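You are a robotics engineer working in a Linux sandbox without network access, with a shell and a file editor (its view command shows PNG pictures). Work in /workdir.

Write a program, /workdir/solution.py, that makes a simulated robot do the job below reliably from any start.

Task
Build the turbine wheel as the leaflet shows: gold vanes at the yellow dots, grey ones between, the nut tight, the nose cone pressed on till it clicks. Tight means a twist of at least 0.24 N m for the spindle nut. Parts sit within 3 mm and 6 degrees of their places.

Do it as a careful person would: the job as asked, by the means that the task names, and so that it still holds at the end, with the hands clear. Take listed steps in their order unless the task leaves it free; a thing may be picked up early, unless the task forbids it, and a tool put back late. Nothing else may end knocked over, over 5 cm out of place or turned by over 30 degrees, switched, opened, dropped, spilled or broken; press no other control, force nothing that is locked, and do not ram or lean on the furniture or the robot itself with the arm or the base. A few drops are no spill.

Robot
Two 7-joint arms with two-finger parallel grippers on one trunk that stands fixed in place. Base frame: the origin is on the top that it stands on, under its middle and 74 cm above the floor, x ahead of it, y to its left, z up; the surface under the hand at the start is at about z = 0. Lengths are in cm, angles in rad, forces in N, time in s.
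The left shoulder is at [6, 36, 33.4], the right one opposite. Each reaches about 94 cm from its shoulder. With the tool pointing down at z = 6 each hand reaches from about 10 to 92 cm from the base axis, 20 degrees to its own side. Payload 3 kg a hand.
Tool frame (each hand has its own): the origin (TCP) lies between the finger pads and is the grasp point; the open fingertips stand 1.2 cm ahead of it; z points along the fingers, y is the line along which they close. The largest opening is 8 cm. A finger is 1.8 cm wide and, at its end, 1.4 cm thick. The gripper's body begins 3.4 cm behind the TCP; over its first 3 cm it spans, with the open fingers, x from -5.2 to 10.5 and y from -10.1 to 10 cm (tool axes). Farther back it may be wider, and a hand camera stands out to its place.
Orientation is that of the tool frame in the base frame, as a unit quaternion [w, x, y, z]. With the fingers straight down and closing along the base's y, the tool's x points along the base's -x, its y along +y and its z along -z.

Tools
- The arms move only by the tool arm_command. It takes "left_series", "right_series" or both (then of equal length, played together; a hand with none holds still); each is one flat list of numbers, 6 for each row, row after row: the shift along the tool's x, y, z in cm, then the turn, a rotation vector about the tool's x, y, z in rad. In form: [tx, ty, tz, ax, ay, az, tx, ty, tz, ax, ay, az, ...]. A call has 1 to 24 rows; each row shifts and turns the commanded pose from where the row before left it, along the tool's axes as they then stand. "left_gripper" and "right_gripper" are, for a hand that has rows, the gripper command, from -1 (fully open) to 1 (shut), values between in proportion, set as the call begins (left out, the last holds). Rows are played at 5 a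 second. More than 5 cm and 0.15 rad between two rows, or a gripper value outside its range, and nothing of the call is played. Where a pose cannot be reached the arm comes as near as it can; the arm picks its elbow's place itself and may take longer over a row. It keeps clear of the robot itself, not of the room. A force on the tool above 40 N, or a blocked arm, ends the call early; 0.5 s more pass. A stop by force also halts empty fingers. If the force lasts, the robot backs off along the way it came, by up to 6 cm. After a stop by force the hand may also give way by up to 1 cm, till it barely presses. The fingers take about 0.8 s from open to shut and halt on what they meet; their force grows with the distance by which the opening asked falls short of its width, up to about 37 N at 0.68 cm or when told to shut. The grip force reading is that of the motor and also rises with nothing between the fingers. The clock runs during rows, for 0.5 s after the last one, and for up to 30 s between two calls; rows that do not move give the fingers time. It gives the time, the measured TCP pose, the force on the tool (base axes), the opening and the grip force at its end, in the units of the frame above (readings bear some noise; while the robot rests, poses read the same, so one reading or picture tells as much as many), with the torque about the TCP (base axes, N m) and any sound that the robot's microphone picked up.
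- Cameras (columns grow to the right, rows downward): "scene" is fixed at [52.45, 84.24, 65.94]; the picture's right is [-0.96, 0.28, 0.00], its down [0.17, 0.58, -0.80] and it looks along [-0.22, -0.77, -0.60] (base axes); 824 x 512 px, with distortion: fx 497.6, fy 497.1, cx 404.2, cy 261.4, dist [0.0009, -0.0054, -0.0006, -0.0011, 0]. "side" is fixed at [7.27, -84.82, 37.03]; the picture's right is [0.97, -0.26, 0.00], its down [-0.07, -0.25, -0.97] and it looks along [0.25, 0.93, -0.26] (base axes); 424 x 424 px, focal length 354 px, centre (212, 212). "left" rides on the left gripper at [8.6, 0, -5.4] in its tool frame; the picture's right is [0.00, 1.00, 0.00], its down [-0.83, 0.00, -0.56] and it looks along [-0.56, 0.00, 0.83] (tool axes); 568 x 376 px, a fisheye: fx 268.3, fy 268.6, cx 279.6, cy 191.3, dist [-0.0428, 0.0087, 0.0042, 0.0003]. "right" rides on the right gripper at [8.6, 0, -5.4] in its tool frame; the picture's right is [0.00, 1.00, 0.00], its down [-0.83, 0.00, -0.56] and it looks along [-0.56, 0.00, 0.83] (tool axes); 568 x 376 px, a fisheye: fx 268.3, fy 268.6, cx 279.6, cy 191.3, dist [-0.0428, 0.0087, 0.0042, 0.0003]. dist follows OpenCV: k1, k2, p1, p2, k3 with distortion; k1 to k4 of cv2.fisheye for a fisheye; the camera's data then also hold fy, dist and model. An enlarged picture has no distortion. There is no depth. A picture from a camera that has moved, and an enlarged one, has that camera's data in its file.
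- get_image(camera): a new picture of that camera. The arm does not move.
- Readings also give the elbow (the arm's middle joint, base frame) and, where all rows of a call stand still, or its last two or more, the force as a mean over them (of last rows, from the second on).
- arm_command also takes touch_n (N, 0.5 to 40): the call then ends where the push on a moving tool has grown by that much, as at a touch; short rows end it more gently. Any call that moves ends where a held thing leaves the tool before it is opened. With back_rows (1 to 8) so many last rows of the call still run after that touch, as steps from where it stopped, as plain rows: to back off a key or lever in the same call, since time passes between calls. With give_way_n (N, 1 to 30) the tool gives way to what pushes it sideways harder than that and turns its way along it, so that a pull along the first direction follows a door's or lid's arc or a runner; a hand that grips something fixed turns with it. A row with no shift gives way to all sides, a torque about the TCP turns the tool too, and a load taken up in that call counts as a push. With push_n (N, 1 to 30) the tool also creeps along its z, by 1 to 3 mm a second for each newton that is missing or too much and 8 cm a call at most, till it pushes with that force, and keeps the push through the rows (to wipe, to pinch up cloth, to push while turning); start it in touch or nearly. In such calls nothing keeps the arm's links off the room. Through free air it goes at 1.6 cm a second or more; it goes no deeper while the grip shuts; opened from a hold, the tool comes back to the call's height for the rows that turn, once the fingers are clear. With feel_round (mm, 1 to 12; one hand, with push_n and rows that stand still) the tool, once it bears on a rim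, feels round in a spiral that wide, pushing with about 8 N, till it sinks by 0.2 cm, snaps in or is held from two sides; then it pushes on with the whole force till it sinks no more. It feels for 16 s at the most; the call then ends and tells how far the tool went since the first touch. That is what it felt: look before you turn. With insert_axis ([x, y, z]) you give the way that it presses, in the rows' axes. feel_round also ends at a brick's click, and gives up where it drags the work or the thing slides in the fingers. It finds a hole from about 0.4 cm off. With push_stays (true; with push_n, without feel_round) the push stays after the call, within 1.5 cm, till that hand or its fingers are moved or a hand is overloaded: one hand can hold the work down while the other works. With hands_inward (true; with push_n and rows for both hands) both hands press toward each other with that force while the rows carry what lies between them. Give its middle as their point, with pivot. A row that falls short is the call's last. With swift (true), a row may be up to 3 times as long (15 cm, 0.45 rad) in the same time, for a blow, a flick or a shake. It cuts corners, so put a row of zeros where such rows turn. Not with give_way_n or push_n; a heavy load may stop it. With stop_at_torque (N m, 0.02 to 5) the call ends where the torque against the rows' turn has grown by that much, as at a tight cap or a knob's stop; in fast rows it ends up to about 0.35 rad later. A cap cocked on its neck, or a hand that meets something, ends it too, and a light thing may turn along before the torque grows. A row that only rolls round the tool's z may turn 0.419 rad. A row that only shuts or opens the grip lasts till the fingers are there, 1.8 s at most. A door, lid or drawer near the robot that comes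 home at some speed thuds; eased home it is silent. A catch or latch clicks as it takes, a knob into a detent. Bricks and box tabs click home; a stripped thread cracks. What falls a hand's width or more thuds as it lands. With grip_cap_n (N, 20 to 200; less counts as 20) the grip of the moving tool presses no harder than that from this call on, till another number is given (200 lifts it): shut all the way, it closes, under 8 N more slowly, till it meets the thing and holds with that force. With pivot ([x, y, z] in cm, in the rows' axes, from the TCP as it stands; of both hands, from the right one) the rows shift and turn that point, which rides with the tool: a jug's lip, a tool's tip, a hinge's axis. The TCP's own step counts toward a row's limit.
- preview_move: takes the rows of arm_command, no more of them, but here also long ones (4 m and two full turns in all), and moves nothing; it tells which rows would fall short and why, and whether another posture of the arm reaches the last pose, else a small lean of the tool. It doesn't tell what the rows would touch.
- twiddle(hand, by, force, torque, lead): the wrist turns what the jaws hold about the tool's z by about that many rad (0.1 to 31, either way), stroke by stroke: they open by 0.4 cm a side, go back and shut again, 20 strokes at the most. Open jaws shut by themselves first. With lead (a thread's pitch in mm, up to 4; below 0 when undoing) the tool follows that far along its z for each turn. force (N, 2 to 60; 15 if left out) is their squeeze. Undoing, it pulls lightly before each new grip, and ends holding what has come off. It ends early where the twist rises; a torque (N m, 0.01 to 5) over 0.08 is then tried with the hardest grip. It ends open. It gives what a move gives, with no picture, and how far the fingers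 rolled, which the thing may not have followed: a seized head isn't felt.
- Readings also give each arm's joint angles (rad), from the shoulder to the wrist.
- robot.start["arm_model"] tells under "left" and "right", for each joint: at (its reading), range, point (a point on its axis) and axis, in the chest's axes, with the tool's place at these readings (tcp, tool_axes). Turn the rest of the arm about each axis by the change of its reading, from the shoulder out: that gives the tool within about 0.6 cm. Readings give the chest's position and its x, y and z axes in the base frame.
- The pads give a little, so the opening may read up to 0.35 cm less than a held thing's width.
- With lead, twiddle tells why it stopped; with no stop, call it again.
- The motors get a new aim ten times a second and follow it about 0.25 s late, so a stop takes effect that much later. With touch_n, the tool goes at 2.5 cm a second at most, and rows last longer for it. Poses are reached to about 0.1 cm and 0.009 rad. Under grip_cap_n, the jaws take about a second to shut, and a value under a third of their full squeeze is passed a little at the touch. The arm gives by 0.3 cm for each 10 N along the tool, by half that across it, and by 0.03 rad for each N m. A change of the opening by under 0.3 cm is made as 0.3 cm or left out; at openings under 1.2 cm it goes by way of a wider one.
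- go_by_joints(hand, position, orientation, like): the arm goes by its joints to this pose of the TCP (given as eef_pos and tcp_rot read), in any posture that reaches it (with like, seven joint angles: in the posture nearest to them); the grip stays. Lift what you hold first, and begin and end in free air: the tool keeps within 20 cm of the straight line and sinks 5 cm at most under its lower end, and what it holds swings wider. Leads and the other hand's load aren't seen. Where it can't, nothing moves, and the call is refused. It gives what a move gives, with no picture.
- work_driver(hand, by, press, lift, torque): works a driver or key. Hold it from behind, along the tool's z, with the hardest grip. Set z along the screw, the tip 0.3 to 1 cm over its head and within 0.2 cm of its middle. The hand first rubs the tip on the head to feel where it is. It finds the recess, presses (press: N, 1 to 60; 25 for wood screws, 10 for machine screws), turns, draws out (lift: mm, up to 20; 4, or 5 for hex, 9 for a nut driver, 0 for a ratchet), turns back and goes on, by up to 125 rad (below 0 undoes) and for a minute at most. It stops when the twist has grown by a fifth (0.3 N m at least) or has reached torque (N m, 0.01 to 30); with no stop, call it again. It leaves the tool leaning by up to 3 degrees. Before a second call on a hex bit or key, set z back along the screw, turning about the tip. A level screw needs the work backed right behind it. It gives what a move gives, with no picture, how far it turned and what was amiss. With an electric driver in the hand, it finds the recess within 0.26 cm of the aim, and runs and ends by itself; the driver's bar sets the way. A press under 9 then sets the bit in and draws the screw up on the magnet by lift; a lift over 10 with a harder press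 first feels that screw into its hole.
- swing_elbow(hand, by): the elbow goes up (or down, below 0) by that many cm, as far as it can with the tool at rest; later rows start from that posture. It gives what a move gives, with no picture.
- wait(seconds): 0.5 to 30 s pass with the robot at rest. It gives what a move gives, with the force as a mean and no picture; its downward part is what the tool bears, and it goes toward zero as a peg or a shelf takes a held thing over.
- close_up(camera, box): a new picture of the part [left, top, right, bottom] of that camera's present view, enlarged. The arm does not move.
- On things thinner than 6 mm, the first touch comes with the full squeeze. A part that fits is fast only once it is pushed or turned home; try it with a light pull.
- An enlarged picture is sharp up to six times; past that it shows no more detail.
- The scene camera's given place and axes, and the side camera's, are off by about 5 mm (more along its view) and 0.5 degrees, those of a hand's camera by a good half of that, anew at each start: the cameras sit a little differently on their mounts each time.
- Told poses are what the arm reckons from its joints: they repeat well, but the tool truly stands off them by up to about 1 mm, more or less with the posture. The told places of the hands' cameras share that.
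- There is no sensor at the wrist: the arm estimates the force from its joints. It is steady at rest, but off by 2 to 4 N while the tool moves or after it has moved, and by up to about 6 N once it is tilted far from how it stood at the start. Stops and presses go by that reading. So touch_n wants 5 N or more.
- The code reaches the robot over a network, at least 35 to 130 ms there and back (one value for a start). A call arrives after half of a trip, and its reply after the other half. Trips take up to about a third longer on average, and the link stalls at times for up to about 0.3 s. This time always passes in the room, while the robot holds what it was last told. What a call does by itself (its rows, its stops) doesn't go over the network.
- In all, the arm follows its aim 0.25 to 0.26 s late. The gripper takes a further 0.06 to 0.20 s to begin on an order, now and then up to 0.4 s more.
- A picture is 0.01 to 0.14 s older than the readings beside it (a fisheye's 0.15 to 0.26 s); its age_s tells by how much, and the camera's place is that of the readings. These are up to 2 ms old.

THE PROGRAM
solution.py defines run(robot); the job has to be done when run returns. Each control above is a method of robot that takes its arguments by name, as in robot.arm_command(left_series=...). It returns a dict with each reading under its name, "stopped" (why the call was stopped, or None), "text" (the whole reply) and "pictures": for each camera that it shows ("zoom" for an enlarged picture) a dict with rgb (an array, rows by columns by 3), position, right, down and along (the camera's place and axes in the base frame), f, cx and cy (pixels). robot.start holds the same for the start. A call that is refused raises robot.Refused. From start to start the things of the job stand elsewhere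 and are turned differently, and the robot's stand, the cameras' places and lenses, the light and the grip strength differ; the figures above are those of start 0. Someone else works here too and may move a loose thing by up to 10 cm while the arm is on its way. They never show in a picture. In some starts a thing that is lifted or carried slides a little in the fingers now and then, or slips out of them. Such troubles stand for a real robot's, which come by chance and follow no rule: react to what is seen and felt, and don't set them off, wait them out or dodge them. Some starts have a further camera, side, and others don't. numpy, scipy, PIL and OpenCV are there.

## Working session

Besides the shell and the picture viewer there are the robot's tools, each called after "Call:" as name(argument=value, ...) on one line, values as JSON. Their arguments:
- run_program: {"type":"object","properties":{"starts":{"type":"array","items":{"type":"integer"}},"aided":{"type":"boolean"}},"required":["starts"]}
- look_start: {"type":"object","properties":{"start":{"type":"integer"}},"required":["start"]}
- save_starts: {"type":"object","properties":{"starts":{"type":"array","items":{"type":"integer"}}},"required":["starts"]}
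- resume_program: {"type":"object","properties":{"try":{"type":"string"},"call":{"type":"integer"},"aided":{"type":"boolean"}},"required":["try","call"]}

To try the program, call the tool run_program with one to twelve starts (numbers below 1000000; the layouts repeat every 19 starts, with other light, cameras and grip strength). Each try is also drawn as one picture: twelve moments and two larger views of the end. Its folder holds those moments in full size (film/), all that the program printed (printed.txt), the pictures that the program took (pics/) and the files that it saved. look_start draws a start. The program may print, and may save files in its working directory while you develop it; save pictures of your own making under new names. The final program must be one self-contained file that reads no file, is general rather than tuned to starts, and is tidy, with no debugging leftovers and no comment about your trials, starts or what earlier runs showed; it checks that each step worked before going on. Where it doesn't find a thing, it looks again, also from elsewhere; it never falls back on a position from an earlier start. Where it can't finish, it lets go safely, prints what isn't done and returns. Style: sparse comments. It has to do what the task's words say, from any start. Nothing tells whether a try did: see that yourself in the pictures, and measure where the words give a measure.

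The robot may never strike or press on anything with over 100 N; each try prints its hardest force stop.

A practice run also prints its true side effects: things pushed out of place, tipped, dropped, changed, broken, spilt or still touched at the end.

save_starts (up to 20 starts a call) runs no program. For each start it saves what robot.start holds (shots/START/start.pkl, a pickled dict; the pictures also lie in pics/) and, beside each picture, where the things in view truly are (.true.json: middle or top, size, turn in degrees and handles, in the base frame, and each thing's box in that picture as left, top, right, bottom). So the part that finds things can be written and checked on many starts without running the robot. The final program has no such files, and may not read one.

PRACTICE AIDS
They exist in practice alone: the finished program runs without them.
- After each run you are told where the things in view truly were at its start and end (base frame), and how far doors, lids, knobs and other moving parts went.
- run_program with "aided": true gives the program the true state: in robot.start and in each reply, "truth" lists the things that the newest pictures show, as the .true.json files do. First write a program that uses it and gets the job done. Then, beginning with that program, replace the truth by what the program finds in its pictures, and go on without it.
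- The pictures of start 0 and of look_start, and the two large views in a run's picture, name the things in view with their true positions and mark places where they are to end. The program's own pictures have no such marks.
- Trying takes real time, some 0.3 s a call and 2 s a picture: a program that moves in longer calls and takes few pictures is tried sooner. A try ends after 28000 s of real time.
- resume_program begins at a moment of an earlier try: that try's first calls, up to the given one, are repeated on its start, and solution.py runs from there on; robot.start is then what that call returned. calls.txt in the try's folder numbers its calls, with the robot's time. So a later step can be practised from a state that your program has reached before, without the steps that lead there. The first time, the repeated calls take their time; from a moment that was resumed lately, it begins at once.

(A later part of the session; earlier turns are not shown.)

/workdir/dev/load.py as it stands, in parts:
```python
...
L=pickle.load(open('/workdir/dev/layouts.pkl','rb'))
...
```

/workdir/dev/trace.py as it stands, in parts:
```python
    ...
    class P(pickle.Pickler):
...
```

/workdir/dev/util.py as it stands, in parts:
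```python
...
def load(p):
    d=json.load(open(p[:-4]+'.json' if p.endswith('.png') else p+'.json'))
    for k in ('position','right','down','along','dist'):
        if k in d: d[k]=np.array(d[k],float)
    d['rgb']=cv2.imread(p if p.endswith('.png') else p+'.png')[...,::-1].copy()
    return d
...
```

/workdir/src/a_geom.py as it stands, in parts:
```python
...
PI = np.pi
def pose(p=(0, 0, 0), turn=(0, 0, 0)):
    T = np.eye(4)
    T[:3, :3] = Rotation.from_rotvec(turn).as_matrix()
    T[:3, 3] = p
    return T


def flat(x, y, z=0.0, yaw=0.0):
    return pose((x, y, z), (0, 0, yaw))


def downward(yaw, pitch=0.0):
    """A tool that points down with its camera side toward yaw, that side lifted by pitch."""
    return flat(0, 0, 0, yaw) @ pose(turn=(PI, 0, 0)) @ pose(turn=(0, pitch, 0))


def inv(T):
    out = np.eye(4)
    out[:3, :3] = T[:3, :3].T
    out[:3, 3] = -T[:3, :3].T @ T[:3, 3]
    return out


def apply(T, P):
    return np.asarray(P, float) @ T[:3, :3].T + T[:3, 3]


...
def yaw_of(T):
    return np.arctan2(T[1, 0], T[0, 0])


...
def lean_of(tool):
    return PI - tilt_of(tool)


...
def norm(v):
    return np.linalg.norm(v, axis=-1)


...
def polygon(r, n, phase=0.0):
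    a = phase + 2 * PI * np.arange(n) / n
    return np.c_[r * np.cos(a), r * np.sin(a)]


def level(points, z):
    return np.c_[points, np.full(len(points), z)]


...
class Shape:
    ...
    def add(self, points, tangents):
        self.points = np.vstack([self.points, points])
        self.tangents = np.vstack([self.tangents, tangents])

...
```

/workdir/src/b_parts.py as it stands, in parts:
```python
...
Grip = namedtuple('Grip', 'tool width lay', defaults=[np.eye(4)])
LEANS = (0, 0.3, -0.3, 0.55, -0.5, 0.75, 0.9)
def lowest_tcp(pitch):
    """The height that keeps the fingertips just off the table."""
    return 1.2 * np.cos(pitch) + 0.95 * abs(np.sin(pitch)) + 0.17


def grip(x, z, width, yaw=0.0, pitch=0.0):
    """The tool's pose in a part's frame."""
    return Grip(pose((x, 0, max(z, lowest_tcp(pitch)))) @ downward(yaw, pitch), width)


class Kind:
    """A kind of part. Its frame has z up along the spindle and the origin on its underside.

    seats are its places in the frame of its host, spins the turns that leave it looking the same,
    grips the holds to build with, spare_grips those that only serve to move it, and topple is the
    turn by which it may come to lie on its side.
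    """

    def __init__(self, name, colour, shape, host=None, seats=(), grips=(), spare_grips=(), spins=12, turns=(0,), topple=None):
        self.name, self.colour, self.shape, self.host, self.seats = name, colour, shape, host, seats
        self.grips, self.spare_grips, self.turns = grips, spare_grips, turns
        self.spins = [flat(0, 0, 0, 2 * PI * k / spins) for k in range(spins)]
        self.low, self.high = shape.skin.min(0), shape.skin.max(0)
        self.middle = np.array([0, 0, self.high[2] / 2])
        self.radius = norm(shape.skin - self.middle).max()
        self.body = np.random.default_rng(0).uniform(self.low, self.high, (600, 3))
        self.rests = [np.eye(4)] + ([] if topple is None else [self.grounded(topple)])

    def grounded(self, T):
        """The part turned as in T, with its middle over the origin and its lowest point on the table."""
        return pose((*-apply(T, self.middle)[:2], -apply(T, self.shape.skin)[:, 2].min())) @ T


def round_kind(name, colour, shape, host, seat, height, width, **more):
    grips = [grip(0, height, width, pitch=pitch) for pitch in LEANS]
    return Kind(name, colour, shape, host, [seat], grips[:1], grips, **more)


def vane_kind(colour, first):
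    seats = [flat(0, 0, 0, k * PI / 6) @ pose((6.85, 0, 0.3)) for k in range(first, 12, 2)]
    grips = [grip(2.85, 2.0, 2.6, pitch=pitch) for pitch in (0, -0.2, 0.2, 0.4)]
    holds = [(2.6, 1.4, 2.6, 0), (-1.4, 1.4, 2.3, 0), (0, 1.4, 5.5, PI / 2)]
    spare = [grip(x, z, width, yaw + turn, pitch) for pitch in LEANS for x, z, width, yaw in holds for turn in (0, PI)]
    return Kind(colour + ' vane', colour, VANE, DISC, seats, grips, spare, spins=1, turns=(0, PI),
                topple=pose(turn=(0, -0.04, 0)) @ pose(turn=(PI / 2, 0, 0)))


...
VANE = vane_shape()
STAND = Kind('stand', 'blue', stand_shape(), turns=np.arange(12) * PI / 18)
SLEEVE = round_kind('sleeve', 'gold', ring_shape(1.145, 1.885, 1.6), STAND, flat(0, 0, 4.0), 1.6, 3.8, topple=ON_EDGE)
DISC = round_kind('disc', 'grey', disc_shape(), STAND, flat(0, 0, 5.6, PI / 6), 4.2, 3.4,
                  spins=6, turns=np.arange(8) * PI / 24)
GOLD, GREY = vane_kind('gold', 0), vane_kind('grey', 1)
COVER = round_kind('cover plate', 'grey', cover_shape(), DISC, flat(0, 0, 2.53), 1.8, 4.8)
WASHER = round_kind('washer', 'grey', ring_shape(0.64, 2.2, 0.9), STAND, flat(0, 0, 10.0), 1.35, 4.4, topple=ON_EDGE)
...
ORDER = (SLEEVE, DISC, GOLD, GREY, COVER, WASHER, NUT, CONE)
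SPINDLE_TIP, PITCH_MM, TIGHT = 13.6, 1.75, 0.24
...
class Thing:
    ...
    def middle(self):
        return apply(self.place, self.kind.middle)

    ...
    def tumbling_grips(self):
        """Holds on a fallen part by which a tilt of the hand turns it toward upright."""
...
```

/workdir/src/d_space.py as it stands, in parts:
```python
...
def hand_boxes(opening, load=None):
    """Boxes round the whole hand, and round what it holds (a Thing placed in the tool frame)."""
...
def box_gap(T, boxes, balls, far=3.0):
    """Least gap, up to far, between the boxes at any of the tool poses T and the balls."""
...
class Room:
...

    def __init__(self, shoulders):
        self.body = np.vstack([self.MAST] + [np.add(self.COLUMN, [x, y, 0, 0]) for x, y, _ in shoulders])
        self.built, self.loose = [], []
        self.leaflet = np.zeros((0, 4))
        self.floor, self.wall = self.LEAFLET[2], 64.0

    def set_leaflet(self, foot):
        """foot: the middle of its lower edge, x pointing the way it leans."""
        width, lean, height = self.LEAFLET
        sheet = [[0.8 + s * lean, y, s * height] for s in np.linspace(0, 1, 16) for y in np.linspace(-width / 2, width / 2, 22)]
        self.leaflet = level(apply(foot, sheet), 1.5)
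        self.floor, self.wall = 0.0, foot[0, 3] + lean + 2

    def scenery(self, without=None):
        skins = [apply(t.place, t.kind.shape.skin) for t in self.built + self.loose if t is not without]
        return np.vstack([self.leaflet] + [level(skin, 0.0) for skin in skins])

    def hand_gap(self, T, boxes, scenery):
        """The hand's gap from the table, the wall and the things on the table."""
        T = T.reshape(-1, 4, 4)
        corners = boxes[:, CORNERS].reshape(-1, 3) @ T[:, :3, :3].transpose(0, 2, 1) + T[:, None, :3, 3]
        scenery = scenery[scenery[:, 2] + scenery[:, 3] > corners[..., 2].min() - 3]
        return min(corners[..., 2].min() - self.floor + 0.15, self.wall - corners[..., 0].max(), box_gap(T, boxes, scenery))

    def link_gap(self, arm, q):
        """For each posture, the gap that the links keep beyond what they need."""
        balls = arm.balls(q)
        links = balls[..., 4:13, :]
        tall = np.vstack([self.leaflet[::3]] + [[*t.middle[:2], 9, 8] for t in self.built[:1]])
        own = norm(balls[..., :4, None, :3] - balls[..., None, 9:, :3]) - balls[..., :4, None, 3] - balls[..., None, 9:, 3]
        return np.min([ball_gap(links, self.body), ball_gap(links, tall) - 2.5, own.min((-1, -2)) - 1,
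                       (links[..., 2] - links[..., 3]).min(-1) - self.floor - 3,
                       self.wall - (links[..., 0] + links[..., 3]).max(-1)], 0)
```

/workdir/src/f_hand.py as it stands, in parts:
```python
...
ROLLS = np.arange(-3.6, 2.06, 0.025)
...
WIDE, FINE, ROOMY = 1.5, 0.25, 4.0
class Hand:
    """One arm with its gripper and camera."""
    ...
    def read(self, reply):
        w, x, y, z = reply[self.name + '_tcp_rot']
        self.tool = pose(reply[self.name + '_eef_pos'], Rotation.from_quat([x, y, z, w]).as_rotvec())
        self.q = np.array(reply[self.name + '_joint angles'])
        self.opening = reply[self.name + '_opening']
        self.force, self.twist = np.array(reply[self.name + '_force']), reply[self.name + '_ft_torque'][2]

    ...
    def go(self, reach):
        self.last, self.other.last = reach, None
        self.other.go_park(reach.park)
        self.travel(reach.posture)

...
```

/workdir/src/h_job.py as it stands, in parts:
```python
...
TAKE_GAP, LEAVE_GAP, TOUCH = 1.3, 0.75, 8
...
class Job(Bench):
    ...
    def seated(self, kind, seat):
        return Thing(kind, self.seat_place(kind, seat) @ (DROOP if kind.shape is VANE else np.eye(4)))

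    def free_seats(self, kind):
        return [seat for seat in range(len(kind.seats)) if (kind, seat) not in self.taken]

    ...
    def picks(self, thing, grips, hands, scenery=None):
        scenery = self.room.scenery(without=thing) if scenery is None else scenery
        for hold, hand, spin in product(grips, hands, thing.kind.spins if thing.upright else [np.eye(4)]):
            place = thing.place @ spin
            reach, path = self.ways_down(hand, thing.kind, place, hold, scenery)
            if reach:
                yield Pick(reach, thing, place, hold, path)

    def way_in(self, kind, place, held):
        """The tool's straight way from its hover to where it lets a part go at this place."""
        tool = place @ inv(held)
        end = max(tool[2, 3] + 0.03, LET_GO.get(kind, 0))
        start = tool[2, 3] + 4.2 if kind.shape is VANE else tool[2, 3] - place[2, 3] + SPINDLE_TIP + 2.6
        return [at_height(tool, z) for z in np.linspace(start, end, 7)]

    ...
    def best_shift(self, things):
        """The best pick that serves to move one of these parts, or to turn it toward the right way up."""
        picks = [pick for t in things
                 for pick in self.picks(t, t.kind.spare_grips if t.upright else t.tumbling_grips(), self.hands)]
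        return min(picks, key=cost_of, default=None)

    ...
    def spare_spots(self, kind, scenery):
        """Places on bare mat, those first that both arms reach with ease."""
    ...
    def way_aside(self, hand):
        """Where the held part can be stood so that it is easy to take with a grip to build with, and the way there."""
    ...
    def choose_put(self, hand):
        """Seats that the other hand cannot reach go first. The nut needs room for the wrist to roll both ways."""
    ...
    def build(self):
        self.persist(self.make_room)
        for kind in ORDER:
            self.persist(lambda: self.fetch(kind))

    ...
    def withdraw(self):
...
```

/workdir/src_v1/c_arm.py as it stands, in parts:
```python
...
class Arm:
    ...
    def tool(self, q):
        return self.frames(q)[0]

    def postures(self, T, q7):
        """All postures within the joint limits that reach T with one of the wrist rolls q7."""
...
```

```bash
cd /workdir && cat > dev/plansim.py <<'EOF'
exec(open('/workdir/dev/load.py').read())
import io,zlib
class Rob:
    class Refused(Exception): pass
    def __init__(s,n): s.start=pickle.load(open(f'/workdir/shots/{n}/start.pkl','rb'))
NAMES={'brass sleeve':SLEEVE,'turbine disc':DISC,'gold turbine vane':GOLD,'grey turbine vane':GREY,'cover plate':COVER,'thick washer':WASHER}
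def hop(h,q): h.q=q; h.tool=h.aim=h.arm.tool(q)
Hand.hop=hop
class Sim(Job):
    out=''
    def look_again(s,spot): pass
    def take(s,pick):
        h=pick.reach.hand; h.opening=pick.grip.width+TAKE_GAP; h.go(pick.reach)
        h.load,h.grip=Thing(pick.thing.kind,inv(pick.grip.tool)),pick.grip; h.opening=pick.grip.width; s.room.loose.remove(pick.thing)
        b=any(pick.grip is g for g in pick.thing.kind.grips)
        if not b or pick.reach.cost>3: s.out+=f' [{"take" if b else "SHIFT"} {pick.thing.kind.name} {pick.thing.middle[:2].round(0)} {h.name[0]} lean {lean_of(pick.path[-1]):.2f} c{pick.reach.cost:.1f}]'
    def set_aside(s,h):
        thing,reach,path=s.way_aside(h); h.go(reach); h.load=None; s.room.loose.append(thing); s.out+=f'->{thing.middle[:2].round(0)}'
    def fit_in(s,h):
        kind,put=h.load.kind,s.choose_put(h); h.go(put.reach); h.load=None
        if put.reach.cost>3 or lean_of(h.grip.tool)>0.01: s.out+=f' [put {kind.name} {h.name[0]} lean {lean_of(h.grip.tool):.1f} c{put.reach.cost:.1f}]'
        t=s.seated(kind,put.seat); s.room.built.append(t); s.taken.add((kind,put.seat))
def setup(n,yaw):
    job=Sim(Rob(n)); st=L[n]['stand']
    job.room.built.append(Thing(STAND,flat(*st,0,yaw)))
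    job.room.loose=[Thing(NAMES[t['name']],flat(*t['centre'][:2],0,np.radians(t['yaw']))) for t in L[n]['things'] if t['name'] in NAMES]
    far=max(t.middle[0] for t in job.room.loose)
    job.room.set_leaflet(flat(max(far+7,st[0]+16),st[1],0,0)); job.mat[(job.cells[...,0]>5)&(job.cells[...,0]<far+6)&(abs(job.cells[...,1])<68)]=1
    job.hosts[STAND]=job.room.built[0]; job.hosts[DISC]=job.seated(DISC,0)
    for k in ORDER:
        for i in range(sum(t.kind is k for t in job.room.loose),len(k.seats)):
            job.room.loose.append(Thing(k,flat(*job.spare_spots(k,job.room.scenery())[10])))
    return job
if __name__=='__main__':
  for n in map(int,sys.argv[1:]):
    t0=time.process_time(); yaw=np.random.default_rng(n).uniform(0,1); job=setup(n,yaw)
    try: job.build(); job.withdraw(); r='ok'
    except GiveUp as e: r='GIVEUP '+str(e)
    print(n,L[n]['stand'],r,round(time.process_time()-t0),'s',job.out,flush=True)
EOF
export OMP_NUM_THREADS=1 OPENBLAS_NUM_THREADS=1; (timeout 560 python3 dev/plansim.py 0 11 7 1 2 3 4 5 6 > /tmp/p1.txt 2>&1 &  timeout 560 python3 dev/plansim.py 15 13 17 14 8 9 10 12 16 18 > /tmp/p2.txt 2>&1; wait); uniq -c /tmp/p1.txt | cut -c1-900; uniq -c /tmp/p2.txt | cut -c1-900
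```

```text
      1 0 [39.   1.5] ok 22 s  [SHIFT gold vane [24.  4.] r lean 0.00 c1.1]->[22.  6.] [SHIFT gold vane [47. -5.] l lean 0.30 c1.2]->[ 25. -15.] [SHIFT gold vane [30. 16.] r lean 0.00 c1.1]->[22.  6.] [put grey vane l lean 0.2 c0.6] [SHIFT grey vane [12. 16.] r lean 0.30 c1.0]->[37. 21.]
     16 Trying again: the seat of the gold vane is out of reach.
      1 11 [32.   25.25] GIVEUP the seat of the gold vane is out of reach 14 s  [SHIFT gold vane [18. 41.] l lean 0.90 c2.6]->[ 34. -12.] [SHIFT grey vane [39. 34.] l lean 0.75 c0.4]->[ 34. -21.] [SHIFT gold vane [27. 15.] r lean 0.30 c0.9]->[ 19. -12.] [SHIFT sleeve [14. 60.] l lean 0.75 c0.7]->[52.  6.] [put disc l lean 0.0 c4.0] [put gold vane r lean 0.2 c0.8] [SHIFT gold vane [16. -2.] r lean 0.55 c0.7]->[ 34. -12.] [SHIFT gold vane [41. 42.] l lean 0.30 c0.7]->[ 34. -12.]
      1 7 [27.25  0.  ] ok 35 s  [SHIFT gold vane [ 22. -11.] l lean 0.55 c0.6]->[46. -9.] [SHIFT cover plate [12. -1.] l lean 0.55 c2.2]->[ 40. -30.] [SHIFT gold vane [  4. -13.] l lean 0.00 c1.2]->[ 43. -15.] [SHIFT gold vane [20. 27.] r lean 0.50 c1.2]->[ 43. -15.] [SHIFT gold vane [12. 19.] r lean 0.30 c1.6]->[ 43. -15.] [put grey vane r lean 0.2 c0.6] [put grey vane l lean 0.2 c0.7] [SHIFT grey vane [ 21. -25.] l lean 0.30 c1.3]->[ 43. -15.] [SHIFT grey vane [ 11. -15.] l lean 0.00 c1.8]->[ 43. -15.] [SHIFT grey vane [ 3. 23.] r lean 0.75 c2.9]->[ 43. -15.] [SHIFT washer [ 24. -42.] r lean 0.90 c1.2]->[37. 18.]
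      1 1 [37.  0.] ok 16 s  [SHIFT grey vane [38. 14.] r lean 0.30 c0.7]->[37. 18.] [put grey vane l lean 0.2 c0.4] [SHIFT grey vane [20. 28.] r lean 0.30 c1.1]->[37. 21.] [SHIFT nose cone [10.  0.] l lean 0.90 c2.0]->[37. 21.]
      1 2 [38.25 -3.5 ] ok 28 s  [SHIFT grey vane [40.  6.] r lean 0.55 c0.7]->[40. 18.] [SHIFT gold vane [ 29. -14.] l lean 0.55 c0.8]->[37. 27.] [SHIFT cover plate [ 49. -16.] l lean 0.30 c0.7]->[ 19. -24.] [put gold vane r lean 0.2 c0.5]
      1 3 [38.   -0.25] ok 33 s  [SHIFT gold vane [22.  5.] r lean 0.00 c0.8]->[19.  6.] [SHIFT grey vane [30.  9.] r lean 0.30 c0.6]->[52.  6.] [SHIFT gold vane [ 37. -14.] l lean 0.55 c1.0]->[46. 18.] [SHIFT grey vane [36. 14.] r lean 0.30 c0.6]->[37. 21.] [SHIFT grey vane [ 38. -23.] r lean 0.30 c0.5]->[37. 21.]
      1 4 [37.25 10.  ] ok 32 s  [SHIFT grey vane [19. 20.] r lean 0.00 c1.0]->[49. -6.] [SHIFT gold vane [39. 26.] r lean 0.30 c0.7]->[16.  9.] [SHIFT gold vane [24.  2.] r lean 0.00 c0.8]->[25.  0.] [SHIFT gold vane [34. -7.] r lean 0.00 c0.4]->[40. -9.] [SHIFT cover plate [49.  5.] r lean 0.30 c0.8]->[ 40. -36.] [put gold vane l lean 0.2 c0.4] [SHIFT gold vane [31. 36.] l lean 0.75 c0.8]->[40. -9.]
      1 5 [36.25 11.25] ok 15 s  [SHIFT sleeve [13. 22.] r lean 0.30 c1.5]->[ 43. -15.] [put gold vane r lean 0.2 c0.6] [SHIFT gold vane [21. 24.] r lean 0.00 c1.0]->[19.  0.] [put grey vane l lean 0.2 c0.8] [SHIFT grey vane [50. 24.] l lean 0.00 c0.6]->[34. -9.] [SHIFT grey vane [37. 41.] l lean 0.55 c0.5]->[22. -3.] [put grey vane l lean 0.2 c2.2]
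      1 6 [36.   -1.25] ok 17 s  [SHIFT grey vane [26. -9.] l lean 0.75 c0.7]->[43. 18.] [SHIFT gold vane [ 35. -14.] l lean 0.55 c0.5]->[ 52. -12.] [SHIFT grey vane [14. 20.] r lean 0.30 c1.0]->[ 37. -21.] [SHIFT washer [ 21. -34.] l lean 0.50 c1.4]->[ 37. -21.]
     16 Trying again: the gold vane is out of reach.
      1 15 [35.25 23.5 ] GIVEUP the gold vane is out of reach 28 s  [SHIFT gold vane [18. 17.] r lean 0.00 c0.7]->[31. -9.] [SHIFT sleeve [ 8. 59.] l lean 0.75 c0.9]->[43. -6.] [SHIFT gold vane [33. 48.] l lean 0.55 c0.5]->[25.  6.] [SHIFT gold vane [8. 5.] r lean 0.75 c3.2]->[25.  6.]
      1 13 [32.  5.] ok 41 s  [SHIFT gold vane [25. 28.] r lean 0.55 c0.9]->[ 49. -12.] [SHIFT gold vane [15. -4.] l lean 0.00 c1.4]->[49.  9.] [SHIFT gold vane [39. -8.] l lean 0.30 c0.5]->[49. 18.] [SHIFT washer [22.  2.] l lean 0.30 c1.6]->[40. -9.] [SHIFT sleeve [40. 13.] l lean 0.75 c0.4]->[ 49. -21.] [SHIFT gold vane [ 14. -16.] l lean 0.00 c0.9]->[49. 12.] [SHIFT gold vane [11. 18.] r lean 0.00 c1.5]->[49. 15.] [put grey vane l lean 0.2 c0.4] [SHIFT grey vane [ 25. -25.] l lean 0.00 c0.9]->[49. 12.] [SHIFT grey vane [20. 35.] r lean 0.90 c2.0]->[ 49. -12.]
      1 17 [37.5  -0.75] ok 32 s  [SHIFT grey vane [44. 10.] r lean 0.55 c0.8]->[40. 15.] [SHIFT grey vane [28. -8.] l lean 0.55 c0.9]->[16.  3.] [SHIFT cover plate [ 49. -11.] l lean 0.30 c0.7]->[ 46. -18.] [SHIFT sleeve [11. 24.] l lean 0.90 c2.6]->[25. 18.] [SHIFT gold vane [ 16. -24.] l lean 0.30 c1.0]->[22. 12.] [SHIFT grey vane [18. 24.] r lean 0.50 c0.9]->[37. 21.]
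      1 14 [37.25 -9.5 ] ok 30 s  [SHIFT grey vane [28. -4.] r lean 0.55 c1.0]->[40. 18.] [SHIFT gold vane [ 26. -14.] l lean 0.30 c1.3]->[37. 27.] [SHIFT grey vane [ 19. -19.] l lean 0.00 c1.1]->[ 19. -12.] [SHIFT gold vane [ 36. -26.] l lean 0.30 c0.6]->[ 40. -33.] [put gold vane r lean 0.2 c0.4] [SHIFT gold vane [36.  8.] l lean 0.00 c0.4]->[49.  9.] [SHIFT gold vane [ 25. -41.] r lean 0.90 c1.1]->[49.  9.] [SHIFT grey vane [ 20. -31.] l lean 0.50 c1.8]->[46.  9.] [SHIFT washer [ 14. -46.] r lean 0.90 c3.1]->[46.  9.]
      1 8 [31.5 -4.5] ok 52 s  [SHIFT gold vane [14.  2.] r lean 0.75 c1.2]->[34. 15.] [SHIFT grey vane [ 19. -15.] l lean 0.30 c1.5]->[34. 24.] [SHIFT gold vane [ 33. -18.] l lean 0.55 c0.5]->[16. -6.] [SHIFT nose cone [46. -9.] l lean 0.30 c0.4]->[ 13. -15.] [SHIFT sleeve [11. 23.] r lean 0.50 c2.0]->[ 46. -12.] [SHIFT gold vane [47. 17.] l lean 0.00 c0.3]->[43. 18.] [SHIFT grey vane [ 26. -28.] l lean 0.30 c1.0]->[37. 15.] [SHIFT washer [ 24. -49.] r lean 0.90 c0.9]->[37. 15.]
      1 9 [37.25 -5.75] ok 24 s  [SHIFT gold vane [27. -1.] r lean 0.55 c1.0]->[16. -9.] [SHIFT gold vane [ 30. -14.] l lean 0.75 c1.0]->[ 28. -18.] [put gold vane l lean 0.2 c0.4] [put gold vane l lean 0.2 c1.1] [SHIFT gold vane [ 32. -38.] l lean 0.00 c0.7]->[46. 15.] [SHIFT grey vane [ 19. -18.] l lean 0.00 c1.1]->[37. 15.] [SHIFT washer [ 20. -45.] r lean 0.90 c1.7]->[37. 15.] [SHIFT nut [13.  0.] r lean 0.50 c1.2]->[37. 15.]
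      1 10 [36.75  0.25] ok 26 s  [SHIFT grey vane [24.  8.] r lean 0.30 c0.6]->[49. 15.] [SHIFT grey vane [39. 13.] r lean 0.55 c0.3]->[37. 21.] [SHIFT gold vane [ 37. -11.] l lean 0.55 c0.9]->[28. 27.] [SHIFT washer [23. -1.] l lean 0.55 c0.7]->[22.  6.] [SHIFT grey vane [22. 21.] r lean 0.00 c0.8]->[37. 21.]
      1 12 [37.    0.75] ok 27 s  [SHIFT gold vane [26. -8.] l lean 0.75 c0.7]->[55. 12.] [SHIFT washer [ 45. -11.] l lean 0.30 c0.6]->[ 46. -15.] [SHIFT nose cone [52.  0.] l lean 0.30 c0.3]->[55.  0.] [put grey vane l lean 0.2 c0.6] [put grey vane r lean 0.2 c1.7]
      1 16 [ 36.5  -10.75] ok 22 s  [SHIFT grey vane [38.  2.] r lean 0.55 c0.6]->[40.  9.] [SHIFT gold vane [49.  7.] l lean 0.00 c0.6]->[49.  6.] [SHIFT gold vane [ 44. -27.] l lean 0.30 c0.6]->[22. 12.] [SHIFT grey vane [ 24. -24.] l lean 0.55 c1.5]->[34. 27.] [SHIFT gold vane [ 50. -20.] l lean 0.30 c0.8]->[ 49. -21.] [SHIFT gold vane [ 21. -34.] l lean 0.30 c1.8]->[22.  6.] [SHIFT grey vane [13.  5.] r lean 0.50 c1.0]->[25.  6.]
      1 18 [36.75  0.5 ] ok 29 s  [SHIFT gold vane [27.  7.] r lean 0.55 c0.9]->[55.  9.] [SHIFT grey vane [45.  9.] r lean 0.55 c0.4]->[55.  0.] [SHIFT gold vane [26. -7.] l lean 0.55 c0.9]->[19. -6.] [SHIFT gold vane [49. -8.] l lean 0.30 c0.4]->[37. 27.] [SHIFT gold vane [18. 21.] r lean 0.30 c1.0]->[52. 12.] [put grey vane r lean 0.2 c0.5] [SHIFT grey vane [31. 15.] r lean 0.30 c0.8]->[37. 21.] [SHIFT grey vane [ 18. -22.] l lean 0.30 c1.0]->[40. 21.]
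```

```bash
cd /workdir && cat > /tmp/d1.py <<'EOF'
__name__='x'
exec(open('/workdir/dev/plansim.py').read())
for n in (11,15):
    job=setup(n,0); job.room.loose=[]
    job.room.built+= [job.seated(SLEEVE,0),job.seated(DISC,0)]
    st=job.hosts[STAND].place
    print(n,'leaflet x',job.room.leaflet[:,0].min())
    for a in range(0,360,15):
        place=flat(st[0,3],st[1,3],0,np.radians(a))@pose((6.85,0,5.9)); row=[]
        for h in job.hands:
            for yaw,p in [(0,0),(0,-.2),(0,.2),(0,.3),(0,.4),(PI,.3),(PI,.4)]:
                hold=grip(2.85,2.0,2.6,yaw,p); load=Thing(GOLD,inv(hold.tool)); boxes=hand_boxes(2.6+LEAVE_GAP,load)
                path=job.way_in(GOLD,place,load.place); sc=job.room.scenery(); r=h.reach(path,boxes[:-1],sc,boxes); P=np.array(path)
                row.append(f'{r.cost:4.1f}' if r else 'body' if box_gap(P,boxes[:-1],job.room.body)<0 else 'scen' if job.room.hand_gap(P,boxes[:-1],sc)<FINE else 'hovr' if job.room.hand_gap(P[0],boxes,sc)<WIDE else ' ik ' if not len(h.arm.postures(P[-1],ROLLS)) else 'link')
            row.append('|')
        if a%45==0 or 120<a<200: print(f'{a:3d}',*row)
EOF
python3 /tmp/d1.py; grep -n "^stand" runs/027_start11/trace.txt
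```

```text
11 leaflet x 58.8
  0  1.8  1.6 hovr hovr hovr  0.5  0.5 |  1.1  0.9 hovr hovr hovr  0.6  0.6 |
 45  2.6  1.8 hovr hovr hovr  1.2  1.0 |  1.2  0.9 hovr hovr hovr  ik   ik  |
 90  3.9  2.8 hovr hovr hovr  3.0  3.5 |  2.1  1.9 hovr hovr hovr  ik   ik  |
135  5.3 link hovr hovr hovr link link | link link hovr hovr hovr link link |
150 body body hovr hovr hovr  ik  body | body body hovr hovr hovr link body |
165 body body hovr hovr hovr  ik  body | body body hovr hovr hovr link body |
180  5.4 link hovr hovr hovr body body |  2.3  3.0 hovr hovr hovr body body |
195  4.5  4.6 hovr hovr hovr link link |  1.8  2.2 hovr hovr hovr  2.6  2.8 |
225  3.7  2.9 hovr hovr hovr  3.9  4.0 |  1.1  0.8 hovr hovr hovr  0.9  1.1 |
270  3.1  2.5 hovr hovr hovr  1.4  1.1 |  1.1  0.8 hovr hovr hovr  1.2  1.2 |
315  2.0  1.8 hovr hovr hovr  0.5  0.5 |  1.1  0.9 hovr hovr hovr  0.7  0.7 |
15 leaflet x 52.05
  0  1.1  0.7 hovr hovr hovr  0.5  0.5 |  1.1  0.8 hovr hovr hovr  0.5  0.6 |
 45  1.9  1.2 hovr hovr hovr  1.4  0.6 |  1.2  0.9 hovr hovr hovr  ik   ik  |
 90  3.9  2.9 hovr hovr hovr  3.1  2.5 |  1.6  1.5 hovr hovr hovr  ik   ik  |
135  4.0  3.9 hovr hovr hovr link link |  3.4 link hovr hovr hovr  2.6  3.5 |
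150  4.5  4.7 hovr hovr hovr link link |  2.6  4.0 hovr hovr hovr  2.7  3.6 |
165  4.4 link hovr hovr hovr  3.8 link |  2.0  2.7 hovr hovr hovr  2.3  3.1 |
180  3.8  3.9 hovr hovr hovr link link |  1.3  1.6 hovr hovr hovr  2.1  2.7 |
195  3.7  2.7 hovr hovr hovr  3.5  3.9 |  1.0  1.0 hovr hovr hovr  1.2  1.4 |
225  3.7  3.1 hovr hovr hovr  3.0  2.5 |  1.0  0.8 hovr hovr hovr  0.9  1.1 |
270  2.6  2.0 hovr hovr hovr  1.5  0.8 |  1.1  0.8 hovr hovr hovr  1.3  1.1 |
315  1.6  0.9 hovr hovr hovr  0.5  0.5 |  1.1  0.9 hovr hovr hovr  0.7  0.7 |
82:stand [32.484 24.999] -0.050129596058026846 [array([0.073, 0.06 , 0.418, 0.002, 0.001, 0.   ]), array([-0.059,  0.102,  0.006,  0.002, -0.001,  0.004])]
```

```bash
cd /workdir && python3 - <<'EOF'
def sub(f,a,b):
    s=open(f).read(); assert a in s,(f,a); open(f,'w').write(s.replace(a,b,1))
sub('src/h_job.py',"start = tool[2, 3] + 4.2 if kind.shape is VANE else tool[2, 3] - place[2, 3] + SPINDLE_TIP + 2.6","start = tool[2, 3] + (4.2 + 5 * lean_of(tool) if kind.shape is VANE else SPINDLE_TIP + 2.6 - place[2, 3])")
EOF
sed -i 's/(0,.4),(PI,.3),(PI,.4)\]/(0,.4),(0,.47)]/; s/range(0,360,15)/range(0,360,5)/; s/if a%45==0 or 120<a<200/if a%90==0 or 125<a<185/' /tmp/d1.py; python3 /tmp/d1.py
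```

```text
11 leaflet x 58.8
  0  1.8  0.9 link link link link |  1.1  0.9 link link link link |
 90  3.9  2.9 link link link link |  2.1  1.9 link link link link |
130  4.8 link link link link link |  4.8  6.1 link link link link |
135  5.3 link link link link link | link link link link link link |
140 link body link link link link |  5.1 body link link link link |
145 body body link link link link | body body link link link link |
150 body body link link link link | body body link link link link |
155 body body link link link link | body body link link link link |
160 body body link link link link | body body link link link link |
165 body body link link link link | body body link link link link |
170 body body link link link link | body body link link link link |
175 link body link link link link |  2.7 body link link link link |
180  5.4 link link link link link |  2.3  3.2 link link link link |
270  3.1  2.5 link link link link |  1.1  0.9 link link link link |
15 leaflet x 52.05
  0  1.1  0.8 link link link link |  1.1  0.8 link link link link |
 90  3.9  3.2 link link link link |  1.6  1.5 link link link link |
130  4.0  3.2 link link link link |  3.8 link link link link link |
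135  4.0  3.9 link link link link |  3.4 link link link link link |
140  4.1  4.7 link link link link |  3.0 link link link link link |
145  4.4 link link link link link |  2.8  4.7 link link link link |
150  4.5  4.7 link link link link |  2.6  4.1 link link link link |
155  4.5  4.9 link link link link |  2.3  3.5 link link link link |
160  4.5 link link link link link |  2.2  3.0 link link link link |
165  4.4 link link link link link |  2.0  2.7 link link link link |
170  4.2 link link link link link |  1.8  2.4 link link link link |
175  4.0  4.7 link link link link |  1.4  2.1 link link link link |
180  3.8  3.8 link link link link |  1.3  1.7 link link link link |
270  2.6  2.1 link link link link |  1.1  0.8 link link link link |
```

```bash
cd /workdir && python3 - <<'EOF'
def sub(f,a,b):
    s=open(f).read(); assert a in s,(f,a); open(f,'w').write(s.replace(a,b,1))
sub('src/d_space.py',"[[*t.middle[:2], 9, 8] for t in self.built[:1]]","[self.WHEEL + [*t.middle[:2], 0, 0] for t in self.built[:1]]")
sub('src/d_space.py',"\n    def __init__(self, shoulders):","    WHEEL = np.vstack([level(level(polygon(6.8, 10), 6.5), 3.2), [0, 0, 13.5, 3]])\n\n    def __init__(self, shoulders):")
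EOF
python3 /tmp/d1.py
```

```text
11 leaflet x 58.8
  0  1.5  0.7  2.8 link link link |  0.8  0.7  1.4 link link link |
 90  3.6  2.7  4.5 link link link |  1.8  1.8  1.9 link link link |
130  4.8 link link link link link |  4.5  6.1  3.8 link link link |
135  5.3 link link link link link | link link  3.4 link link link |
140 link body link link link link |  5.1 body  3.2 link link link |
145 body body link link link link | body body  3.3 link link link |
150 body body link link link link | body body  3.2 link link link |
155 body body link link link link | body body  3.1 link link link |
160 body body link link link link | body body  3.0 link link link |
165 body body link link link link | body body  2.9 link link link |
170 body body link link link link | body body  2.7 link link link |
175 link body link link link link |  2.4 body  2.4 link link link |
180  5.4 link link link link link |  2.0  3.2  2.1 link link link |
270  3.0  2.3  3.1 link link link |  0.8  0.7  1.2 link link link |
15 leaflet x 52.05
  0  0.8  0.6  2.1 link link link |  0.8  0.7  1.3 link link link |
 90  3.6  3.0  3.8 link link link |  1.3  1.3  1.7 link link link |
130  3.6  3.2 link link link link |  3.8 link  2.7 link link link |
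135  3.7  3.9 link link link link |  3.4 link  2.4 link link link |
140  3.8  4.7 link link link link |  3.0 link  2.2 link link link |
145  4.1 link link link link link |  2.7  4.7  2.0 link link link |
150  4.3  4.7 link link link link |  2.3  4.1  1.8 link link link |
155  4.3  4.9 link link link link |  2.0  3.5  1.7 link link link |
160  4.3 link link link link link |  1.9  3.0  1.6 link link link |
165  4.2 link link link link link |  1.7  2.5  1.5 link link link |
170  4.0 link link link link link |  1.5  2.3  1.5 link link link |
175  3.7  4.7 link link link link |  1.1  1.9  1.5 link link link |
180  3.5  3.8 link link link link |  1.0  1.5  1.4 link link link |
270  2.3  1.9  2.6 link link link |  0.7  0.7  1.2 link link link |
```

```bash
cd /workdir && sed -i 's/\[0, 0, 13.5, 3\]\])/[0, 0, 11, 2.6]])/' src/d_space.py && sed -i 's/for pitch in (0, -0.2, 0.2, 0.4)\]/for pitch in (0, -0.2, 0.2, 0.35)]/' src/b_parts.py && python3 /tmp/d1.py | sed -n '1p;6,9p'; cat > /tmp/d2.py <<'EOF'
__name__='x'
exec(open('/workdir/dev/plansim.py').read())
# which parts have no pick at all, alone on the table
for n in range(19):
    job=setup(n,0); out=[]
    for t in list(job.room.loose):
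        if min(norm(t.middle[:2]-h.arm.shoulder[:2]) for h in job.hands)<22 or norm(t.middle)<17:
            sc=job.room.leaflet
            ps=[p for p in job.picks(t,t.kind.spare_grips,job.hands,sc)]
            if len(ps)<4 or min(map(cost_of,ps))>3: out.append((t.kind.name,t.middle[:2].round(1).tolist(),round(np.degrees(yaw_of(t.place))),len(ps),round(min(map(cost_of,ps),default=99),1)))
    if out: print(n,out)
EOF
python3 /tmp/d2.py
```

```text
11 leaflet x 58.8
140 link body link link link  4.3 |  5.1 body  3.0  2.5  2.3  2.1 |
145 body body link link link  4.4 | body body  2.9  2.5  2.3  2.1 |
150 body body link link link  4.5 | body body  2.7  2.5  2.2  2.1 |
155 body body link link link  4.5 | body body  2.6  2.4  2.2  2.1 |
11 [('gold vane', [18.5, 40.7], 110, 1, np.float64(3.1)), ('grey vane', [22.8, 29.6], 75, 0, 99), ('grey vane', [10.3, 46.6], 130, 0, 99)]
14 [('washer', [14.4, -46.1], 33, 2, np.float64(3.5))]
15 [('gold vane', [19.3, 34.8], 104, 1, np.float64(3.6)), ('grey vane', [11.5, 46.0], 100, 2, np.float64(3.9))]
17 [('sleeve', [11.1, 24.4], 64, 4, np.float64(3.0))]
```

```bash
cd /workdir && python3 - <<'EOF'
def sub(f,a,b):
    s=open(f).read(); assert a in s,(f,a); open(f,'w').write(s.replace(a,b,1))
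sub('src/d_space.py',"    WHEEL = np.vstack([level(level(polygon(6.8, 10), 6.5), 3.2), [0, 0, 13.5, 3]])\n","")
sub('src/d_space.py',"""        tall = np.vstack([self.leaflet[::3]] + [self.WHEEL + [*t.middle[:2], 0, 0] for t in self.built[:1]])
""","""        wheel = [[*t.middle[:2], 11, 2.6] if t.kind is STAND else [*t.middle, t.kind.radius] for t in self.built]
        tall = np.vstack([self.leaflet[::3], *wheel])
""")
sub('src/b_parts.py','''def grip(x, z, width, yaw=0.0, pitch=0.0):
    """The tool's pose in a part's frame."""
    return Grip(pose((x, 0, max(z, lowest_tcp(pitch)))) @ downward(yaw, pitch), width)''','''def grip(x, y, z, width, yaw=0.0, pitch=0.0):
    """The tool's pose in a part's frame."""
    return Grip(pose((x, y, max(z, lowest_tcp(pitch)))) @ downward(yaw, pitch), width)''')
sub('src/b_parts.py',"grips = [grip(0, height, width, pitch=pitch) for pitch in LEANS]\n    return Kind(name, colour, shape, host, [seat], grips[:1], grips, **more)","grips = [grip(0, 0, height, width, pitch=pitch) for pitch in LEANS]\n    return Kind(name, colour, shape, host, [seat], grips[:1], [grips], **more)")
sub('src/b_parts.py','''    grips = [grip(2.85, 2.0, 2.6, pitch=pitch) for pitch in (0, -0.2, 0.2, 0.35)]
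    holds = [(2.6, 1.4, 2.6, 0), (-1.4, 1.4, 2.3, 0), (0, 1.4, 5.5, PI / 2)]
    spare = [grip(x, z, width, yaw + turn, pitch) for pitch in LEANS for x, z, width, yaw in holds for turn in (0, PI)]
''','''    grips = [grip(2.85, 0, 2.0, 2.6, pitch=pitch) for pitch in (0, -0.2, 0.2, 0.35)]
    square = [(2.6, 0, 2.6, 0), (-1.4, 0, 2.3, 0), (0, 0, 5.5, PI / 2)]
    skew = [(x, y * side, width, yaw * side) for side in (1, -1) for x, y, width, yaw in
            [(2.8, 0, 2.6, 0.25), (2.8, 0, 2.5, 0.45), (-1.5, 0, 2.3, 0.3), (0, 0.33, 5.8, PI / 2 + 0.34)]]
    spare = [[grip(x, y, 1.4, width, yaw + turn, pitch) for (x, y, width, yaw), turn, pitch in product(holds, (0, PI), LEANS)]
             for holds in (square, skew)]
''')
sub('src/b_parts.py','''    grips the holds to build with, spare_grips those that only serve to move it, and topple is the
    turn by which it may come to lie on its side.''','''    grips the holds to build with, spare_grips lists of holds that only serve to move it (the surest
    list first), and topple is the turn by which it may come to lie on its side.''')
sub('src/h_job.py','''        picks = [pick for t in things
                 for pick in self.picks(t, t.kind.spare_grips if t.upright else t.tumbling_grips(), self.hands)]
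        return min(picks, key=cost_of, default=None)''','''        picks = [pick for t in things if not t.upright for pick in self.picks(t, t.tumbling_grips(), self.hands)]
        for grips in things[0].kind.spare_grips:
            if not picks or min(map(cost_of, picks)) > 2.5:
                picks += [pick for t in things if t.upright for pick in self.picks(t, grips, self.hands)]
        return min(picks, key=cost_of, default=None)''')
sub('/tmp/d2.py',"t.kind.spare_grips,job.hands,sc)","sum(t.kind.spare_grips,[]),job.hands,sc)")
sub('/tmp/d2.py',"sc=job.room.leaflet","sc=np.vstack([job.room.leaflet,level(apply(job.hosts[STAND].place,STAND.shape.skin),0)])")
sub('dev/plansim.py',"if not b or pick.reach.cost>3: s.out","s.n+=not b\n        if pick.reach.cost>2.8: s.out")
sub('dev/plansim.py',"; s.out+=f'->{thing.middle[:2].round(0)}'","")
sub('dev/plansim.py',"out=''","out=''; n=0")
sub('dev/plansim.py',"put.reach.cost>3 or lean_of(h.grip.tool)>0.01","put.reach.cost>2.8 or lean_of(h.grip.tool)>0.3")
sub('dev/plansim.py',"'s',job.out","'s',job.n,'shifts',job.out,[(t.kind.name,t.middle[:2].round(1).tolist()) for t in job.room.loose if r!='ok' and job.free_seats(t.kind) and t.kind is next(k for k in ORDER if job.free_seats(k))]")
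EOF
export OMP_NUM_THREADS=1 OPENBLAS_NUM_THREADS=1; python3 /tmp/d2.py & timeout 500 python3 dev/plansim.py 11 15 | uniq -c | cut -c1-700; wait
```

```text
11 [('gold vane', [18.5, 40.7], 110, 1, np.float64(3.1)), ('grey vane', [22.8, 29.6], 75, 0, 99), ('grey vane', [10.3, 46.6], 130, 0, 99)]
14 [('washer', [14.4, -46.1], 33, 2, np.float64(3.5))]
15 [('gold vane', [19.3, 34.8], 104, 1, np.float64(3.6)), ('grey vane', [11.5, 46.0], 100, 2, np.float64(3.9))]
17 [('sleeve', [11.1, 24.4], 64, 4, np.float64(3.0))]
     16 Trying again: the grey vane is out of reach.
      1 11 [32.   25.25] GIVEUP the grey vane is out of reach 41 s  [SHIFT gold vane [18. 41.] l lean 0.90 c2.6]->[ 34. -12.] [SHIFT grey vane [39. 34.] l lean 0.75 c0.4]->[ 34. -21.] [SHIFT gold vane [27. 15.] r lean 0.30 c0.9]->[ 19. -12.] [SHIFT sleeve [14. 60.] l lean 0.75 c0.7]->[52.  6.] [put disc l lean 0.0 c3.4] [SHIFT gold vane [16. -2.] l lean 0.30 c0.6]->[ 34. -12.] [SHIFT gold vane [41. 42.] l lean 0.30 c0.7]->[ 34. -12.] [SHIFT gold vane [25. 53.] l lean 0.75 c0.7]->[ 34. -12.] [put gold vane r lean 0.4 c2.3]
     16 Trying again: the gold vane is out of reach.
      1 15 [35.25 23.5 ] GIVEUP the gold vane is out of reach 27 s  [SHIFT gold vane [18. 17.] r lean 0.00 c0.7]->[31. -9.] [SHIFT sleeve [ 8. 59.] l lean 0.75 c0.9]->[43. -6.] [SHIFT gold vane [33. 48.] l lean 0.55 c0.5]->[25.  6.] [SHIFT gold vane [8. 5.] r lean 0.75 c3.2]->[25.  6.]Traceback (most recent call last):
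  File "<stdin>", line 3, in <module>
  File "<stdin>", line 2, in sub
AssertionError: ('src/d_space.py', '    WHEEL = np.vstack([level(level(polygon(6.8, 10), 6.5), 3.2), [0, 0, 13.5, 3]])\n')
```

```bash
cd /workdir && grep -n "WHEEL" src/d_space.py; sed -i '/^    WHEEL = /d' src/d_space.py; cat > dev/ed.py <<'EOF'
def sub(f,a,b):
    s=open(f).read(); assert a in s,(f,a); open(f,'w').write(s.replace(a,b,1))
EOF
python3 - <<'EOF'
exec(open('dev/ed.py').read())
sub('src/d_space.py',"""        tall = np.vstack([self.leaflet[::3]] + [self.WHEEL + [*t.middle[:2], 0, 0] for t in self.built[:1]])
""","""        wheel = [[*t.middle[:2], 11, 2.6] if t.kind is STAND else [*t.middle, t.kind.radius] for t in self.built]
        tall = np.vstack([self.leaflet[::3], *wheel])
""")
sub('src/b_parts.py','''def grip(x, z, width, yaw=0.0, pitch=0.0):
    """The tool's pose in a part's frame."""
    return Grip(pose((x, 0, max(z, lowest_tcp(pitch)))) @ downward(yaw, pitch), width)''','''def grip(x, y, z, width, yaw=0.0, pitch=0.0):
    """The tool's pose in a part's frame."""
    return Grip(pose((x, y, max(z, lowest_tcp(pitch)))) @ downward(yaw, pitch), width)''')
sub('src/b_parts.py',"grips = [grip(0, height, width, pitch=pitch) for pitch in LEANS]\n    return Kind(name, colour, shape, host, [seat], grips[:1], grips, **more)","grips = [grip(0, 0, height, width, pitch=pitch) for pitch in LEANS]\n    return Kind(name, colour, shape, host, [seat], grips[:1], [grips], **more)")
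sub('src/b_parts.py','''    grips = [grip(2.85, 2.0, 2.6, pitch=pitch) for pitch in (0, -0.2, 0.2, 0.35)]
    holds = [(2.6, 1.4, 2.6, 0), (-1.4, 1.4, 2.3, 0), (0, 1.4, 5.5, PI / 2)]
    spare = [grip(x, z, width, yaw + turn, pitch) for pitch in LEANS for x, z, width, yaw in holds for turn in (0, PI)]
''','''    grips = [grip(2.85, 0, 2.0, 2.6, pitch=pitch) for pitch in (0, -0.2, 0.2, 0.35)]
    square = [(2.6, 0, 2.6, 0), (-1.4, 0, 2.3, 0), (0, 0, 5.5, PI / 2)]
    skew = [(x, y * side, width, yaw * side) for side in (1, -1) for x, y, width, yaw in
            [(2.8, 0, 2.6, 0.25), (2.8, 0, 2.5, 0.45), (-1.5, 0, 2.3, 0.3), (0, 0.33, 5.8, PI / 2 + 0.34)]]
    spare = [[grip(x, y, 1.4, width, yaw + turn, pitch) for (x, y, width, yaw), turn, pitch in product(holds, (0, PI), LEANS)]
             for holds in (square, skew)]
''')
sub('src/b_parts.py','''    grips the holds to build with, spare_grips those that only serve to move it, and topple is the
    turn by which it may come to lie on its side.''','''    grips the holds to build with, spare_grips lists of holds that only serve to move it (the surest
    list first), and topple is the turn by which it may come to lie on its side.''')
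sub('src/h_job.py','''        picks = [pick for t in things
                 for pick in self.picks(t, t.kind.spare_grips if t.upright else t.tumbling_grips(), self.hands)]
        return min(picks, key=cost_of, default=None)''','''        picks = [pick for t in things if not t.upright for pick in self.picks(t, t.tumbling_grips(), self.hands)]
        for grips in things[0].kind.spare_grips:
            if not picks or min(map(cost_of, picks)) > 2.5:
                picks += [pick for t in things if t.upright for pick in self.picks(t, grips, self.hands)]
        return min(picks, key=cost_of, default=None)''')
sub('/tmp/d2.py',"t.kind.spare_grips,job.hands,sc)","sum(t.kind.spare_grips,[]),job.hands,sc)")
sub('/tmp/d2.py',"sc=job.room.leaflet","sc=np.vstack([job.room.leaflet,level(apply(job.hosts[STAND].place,STAND.shape.skin),0)])")
sub('dev/plansim.py',"if not b or pick.reach.cost>3: s.out","s.n+=not b\n        if pick.reach.cost>2.8: s.out")
sub('dev/plansim.py',"; s.out+=f'->{thing.middle[:2].round(0)}'","")
sub('dev/plansim.py',"out=''","out=''; n=0")
sub('dev/plansim.py',"put.reach.cost>3 or lean_of(h.grip.tool)>0.01","put.reach.cost>2.8 or lean_of(h.grip.tool)>0.3")
sub('dev/plansim.py',"'s',job.out","'s',job.n,'shifts',job.out,[(t.kind.name,t.middle[:2].round(1).tolist()) for t in job.room.loose if r!='ok' and job.free_seats(t.kind) and t.kind is next(k for k in ORDER if job.free_seats(k))]")
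print('edits ok')
EOF
export OMP_NUM_THREADS=1 OPENBLAS_NUM_THREADS=1; python3 /tmp/d2.py & timeout 500 python3 dev/plansim.py 11 15 | uniq -c | cut -c1-700; wait
```

```text
57:    WHEEL = np.vstack([level(level(polygon(6.8, 10), 6.5), 3.2), [0, 0, 11, 2.6]])
87:        tall = np.vstack([self.leaflet[::3]] + [self.WHEEL + [*t.middle[:2], 0, 0] for t in self.built[:1]])
edits ok
      1 11 [32.   25.25] ok 31 s 10 shifts  [put disc l lean 0.0 c3.4] [put gold vane r lean 0.4 c2.3] [put grey vane r lean 0.0 c4.0] []
      1 15 [35.25 23.5 ] ok 32 s 8 shifts  [SHIFT gold vane [19. 35.] r lean 0.50 c2.9] [put gold vane r lean 0.4 c1.8] [take grey vane [27. 39.] l lean 0.20 c3.2] [SHIFT grey vane [12. 46.] l lean 0.90 c3.0] []
11 [('gold vane', [18.5, 40.7], 110, 4, np.float64(3.1)), ('grey vane', [10.3, 46.6], 130, 1, np.float64(3.3))]
14 [('washer', [14.4, -46.1], 33, 2, np.float64(3.5))]
15 [('grey vane', [11.5, 46.0], 100, 6, np.float64(3.4))]
17 [('sleeve', [11.1, 24.4], 64, 4, np.float64(3.0))]
```

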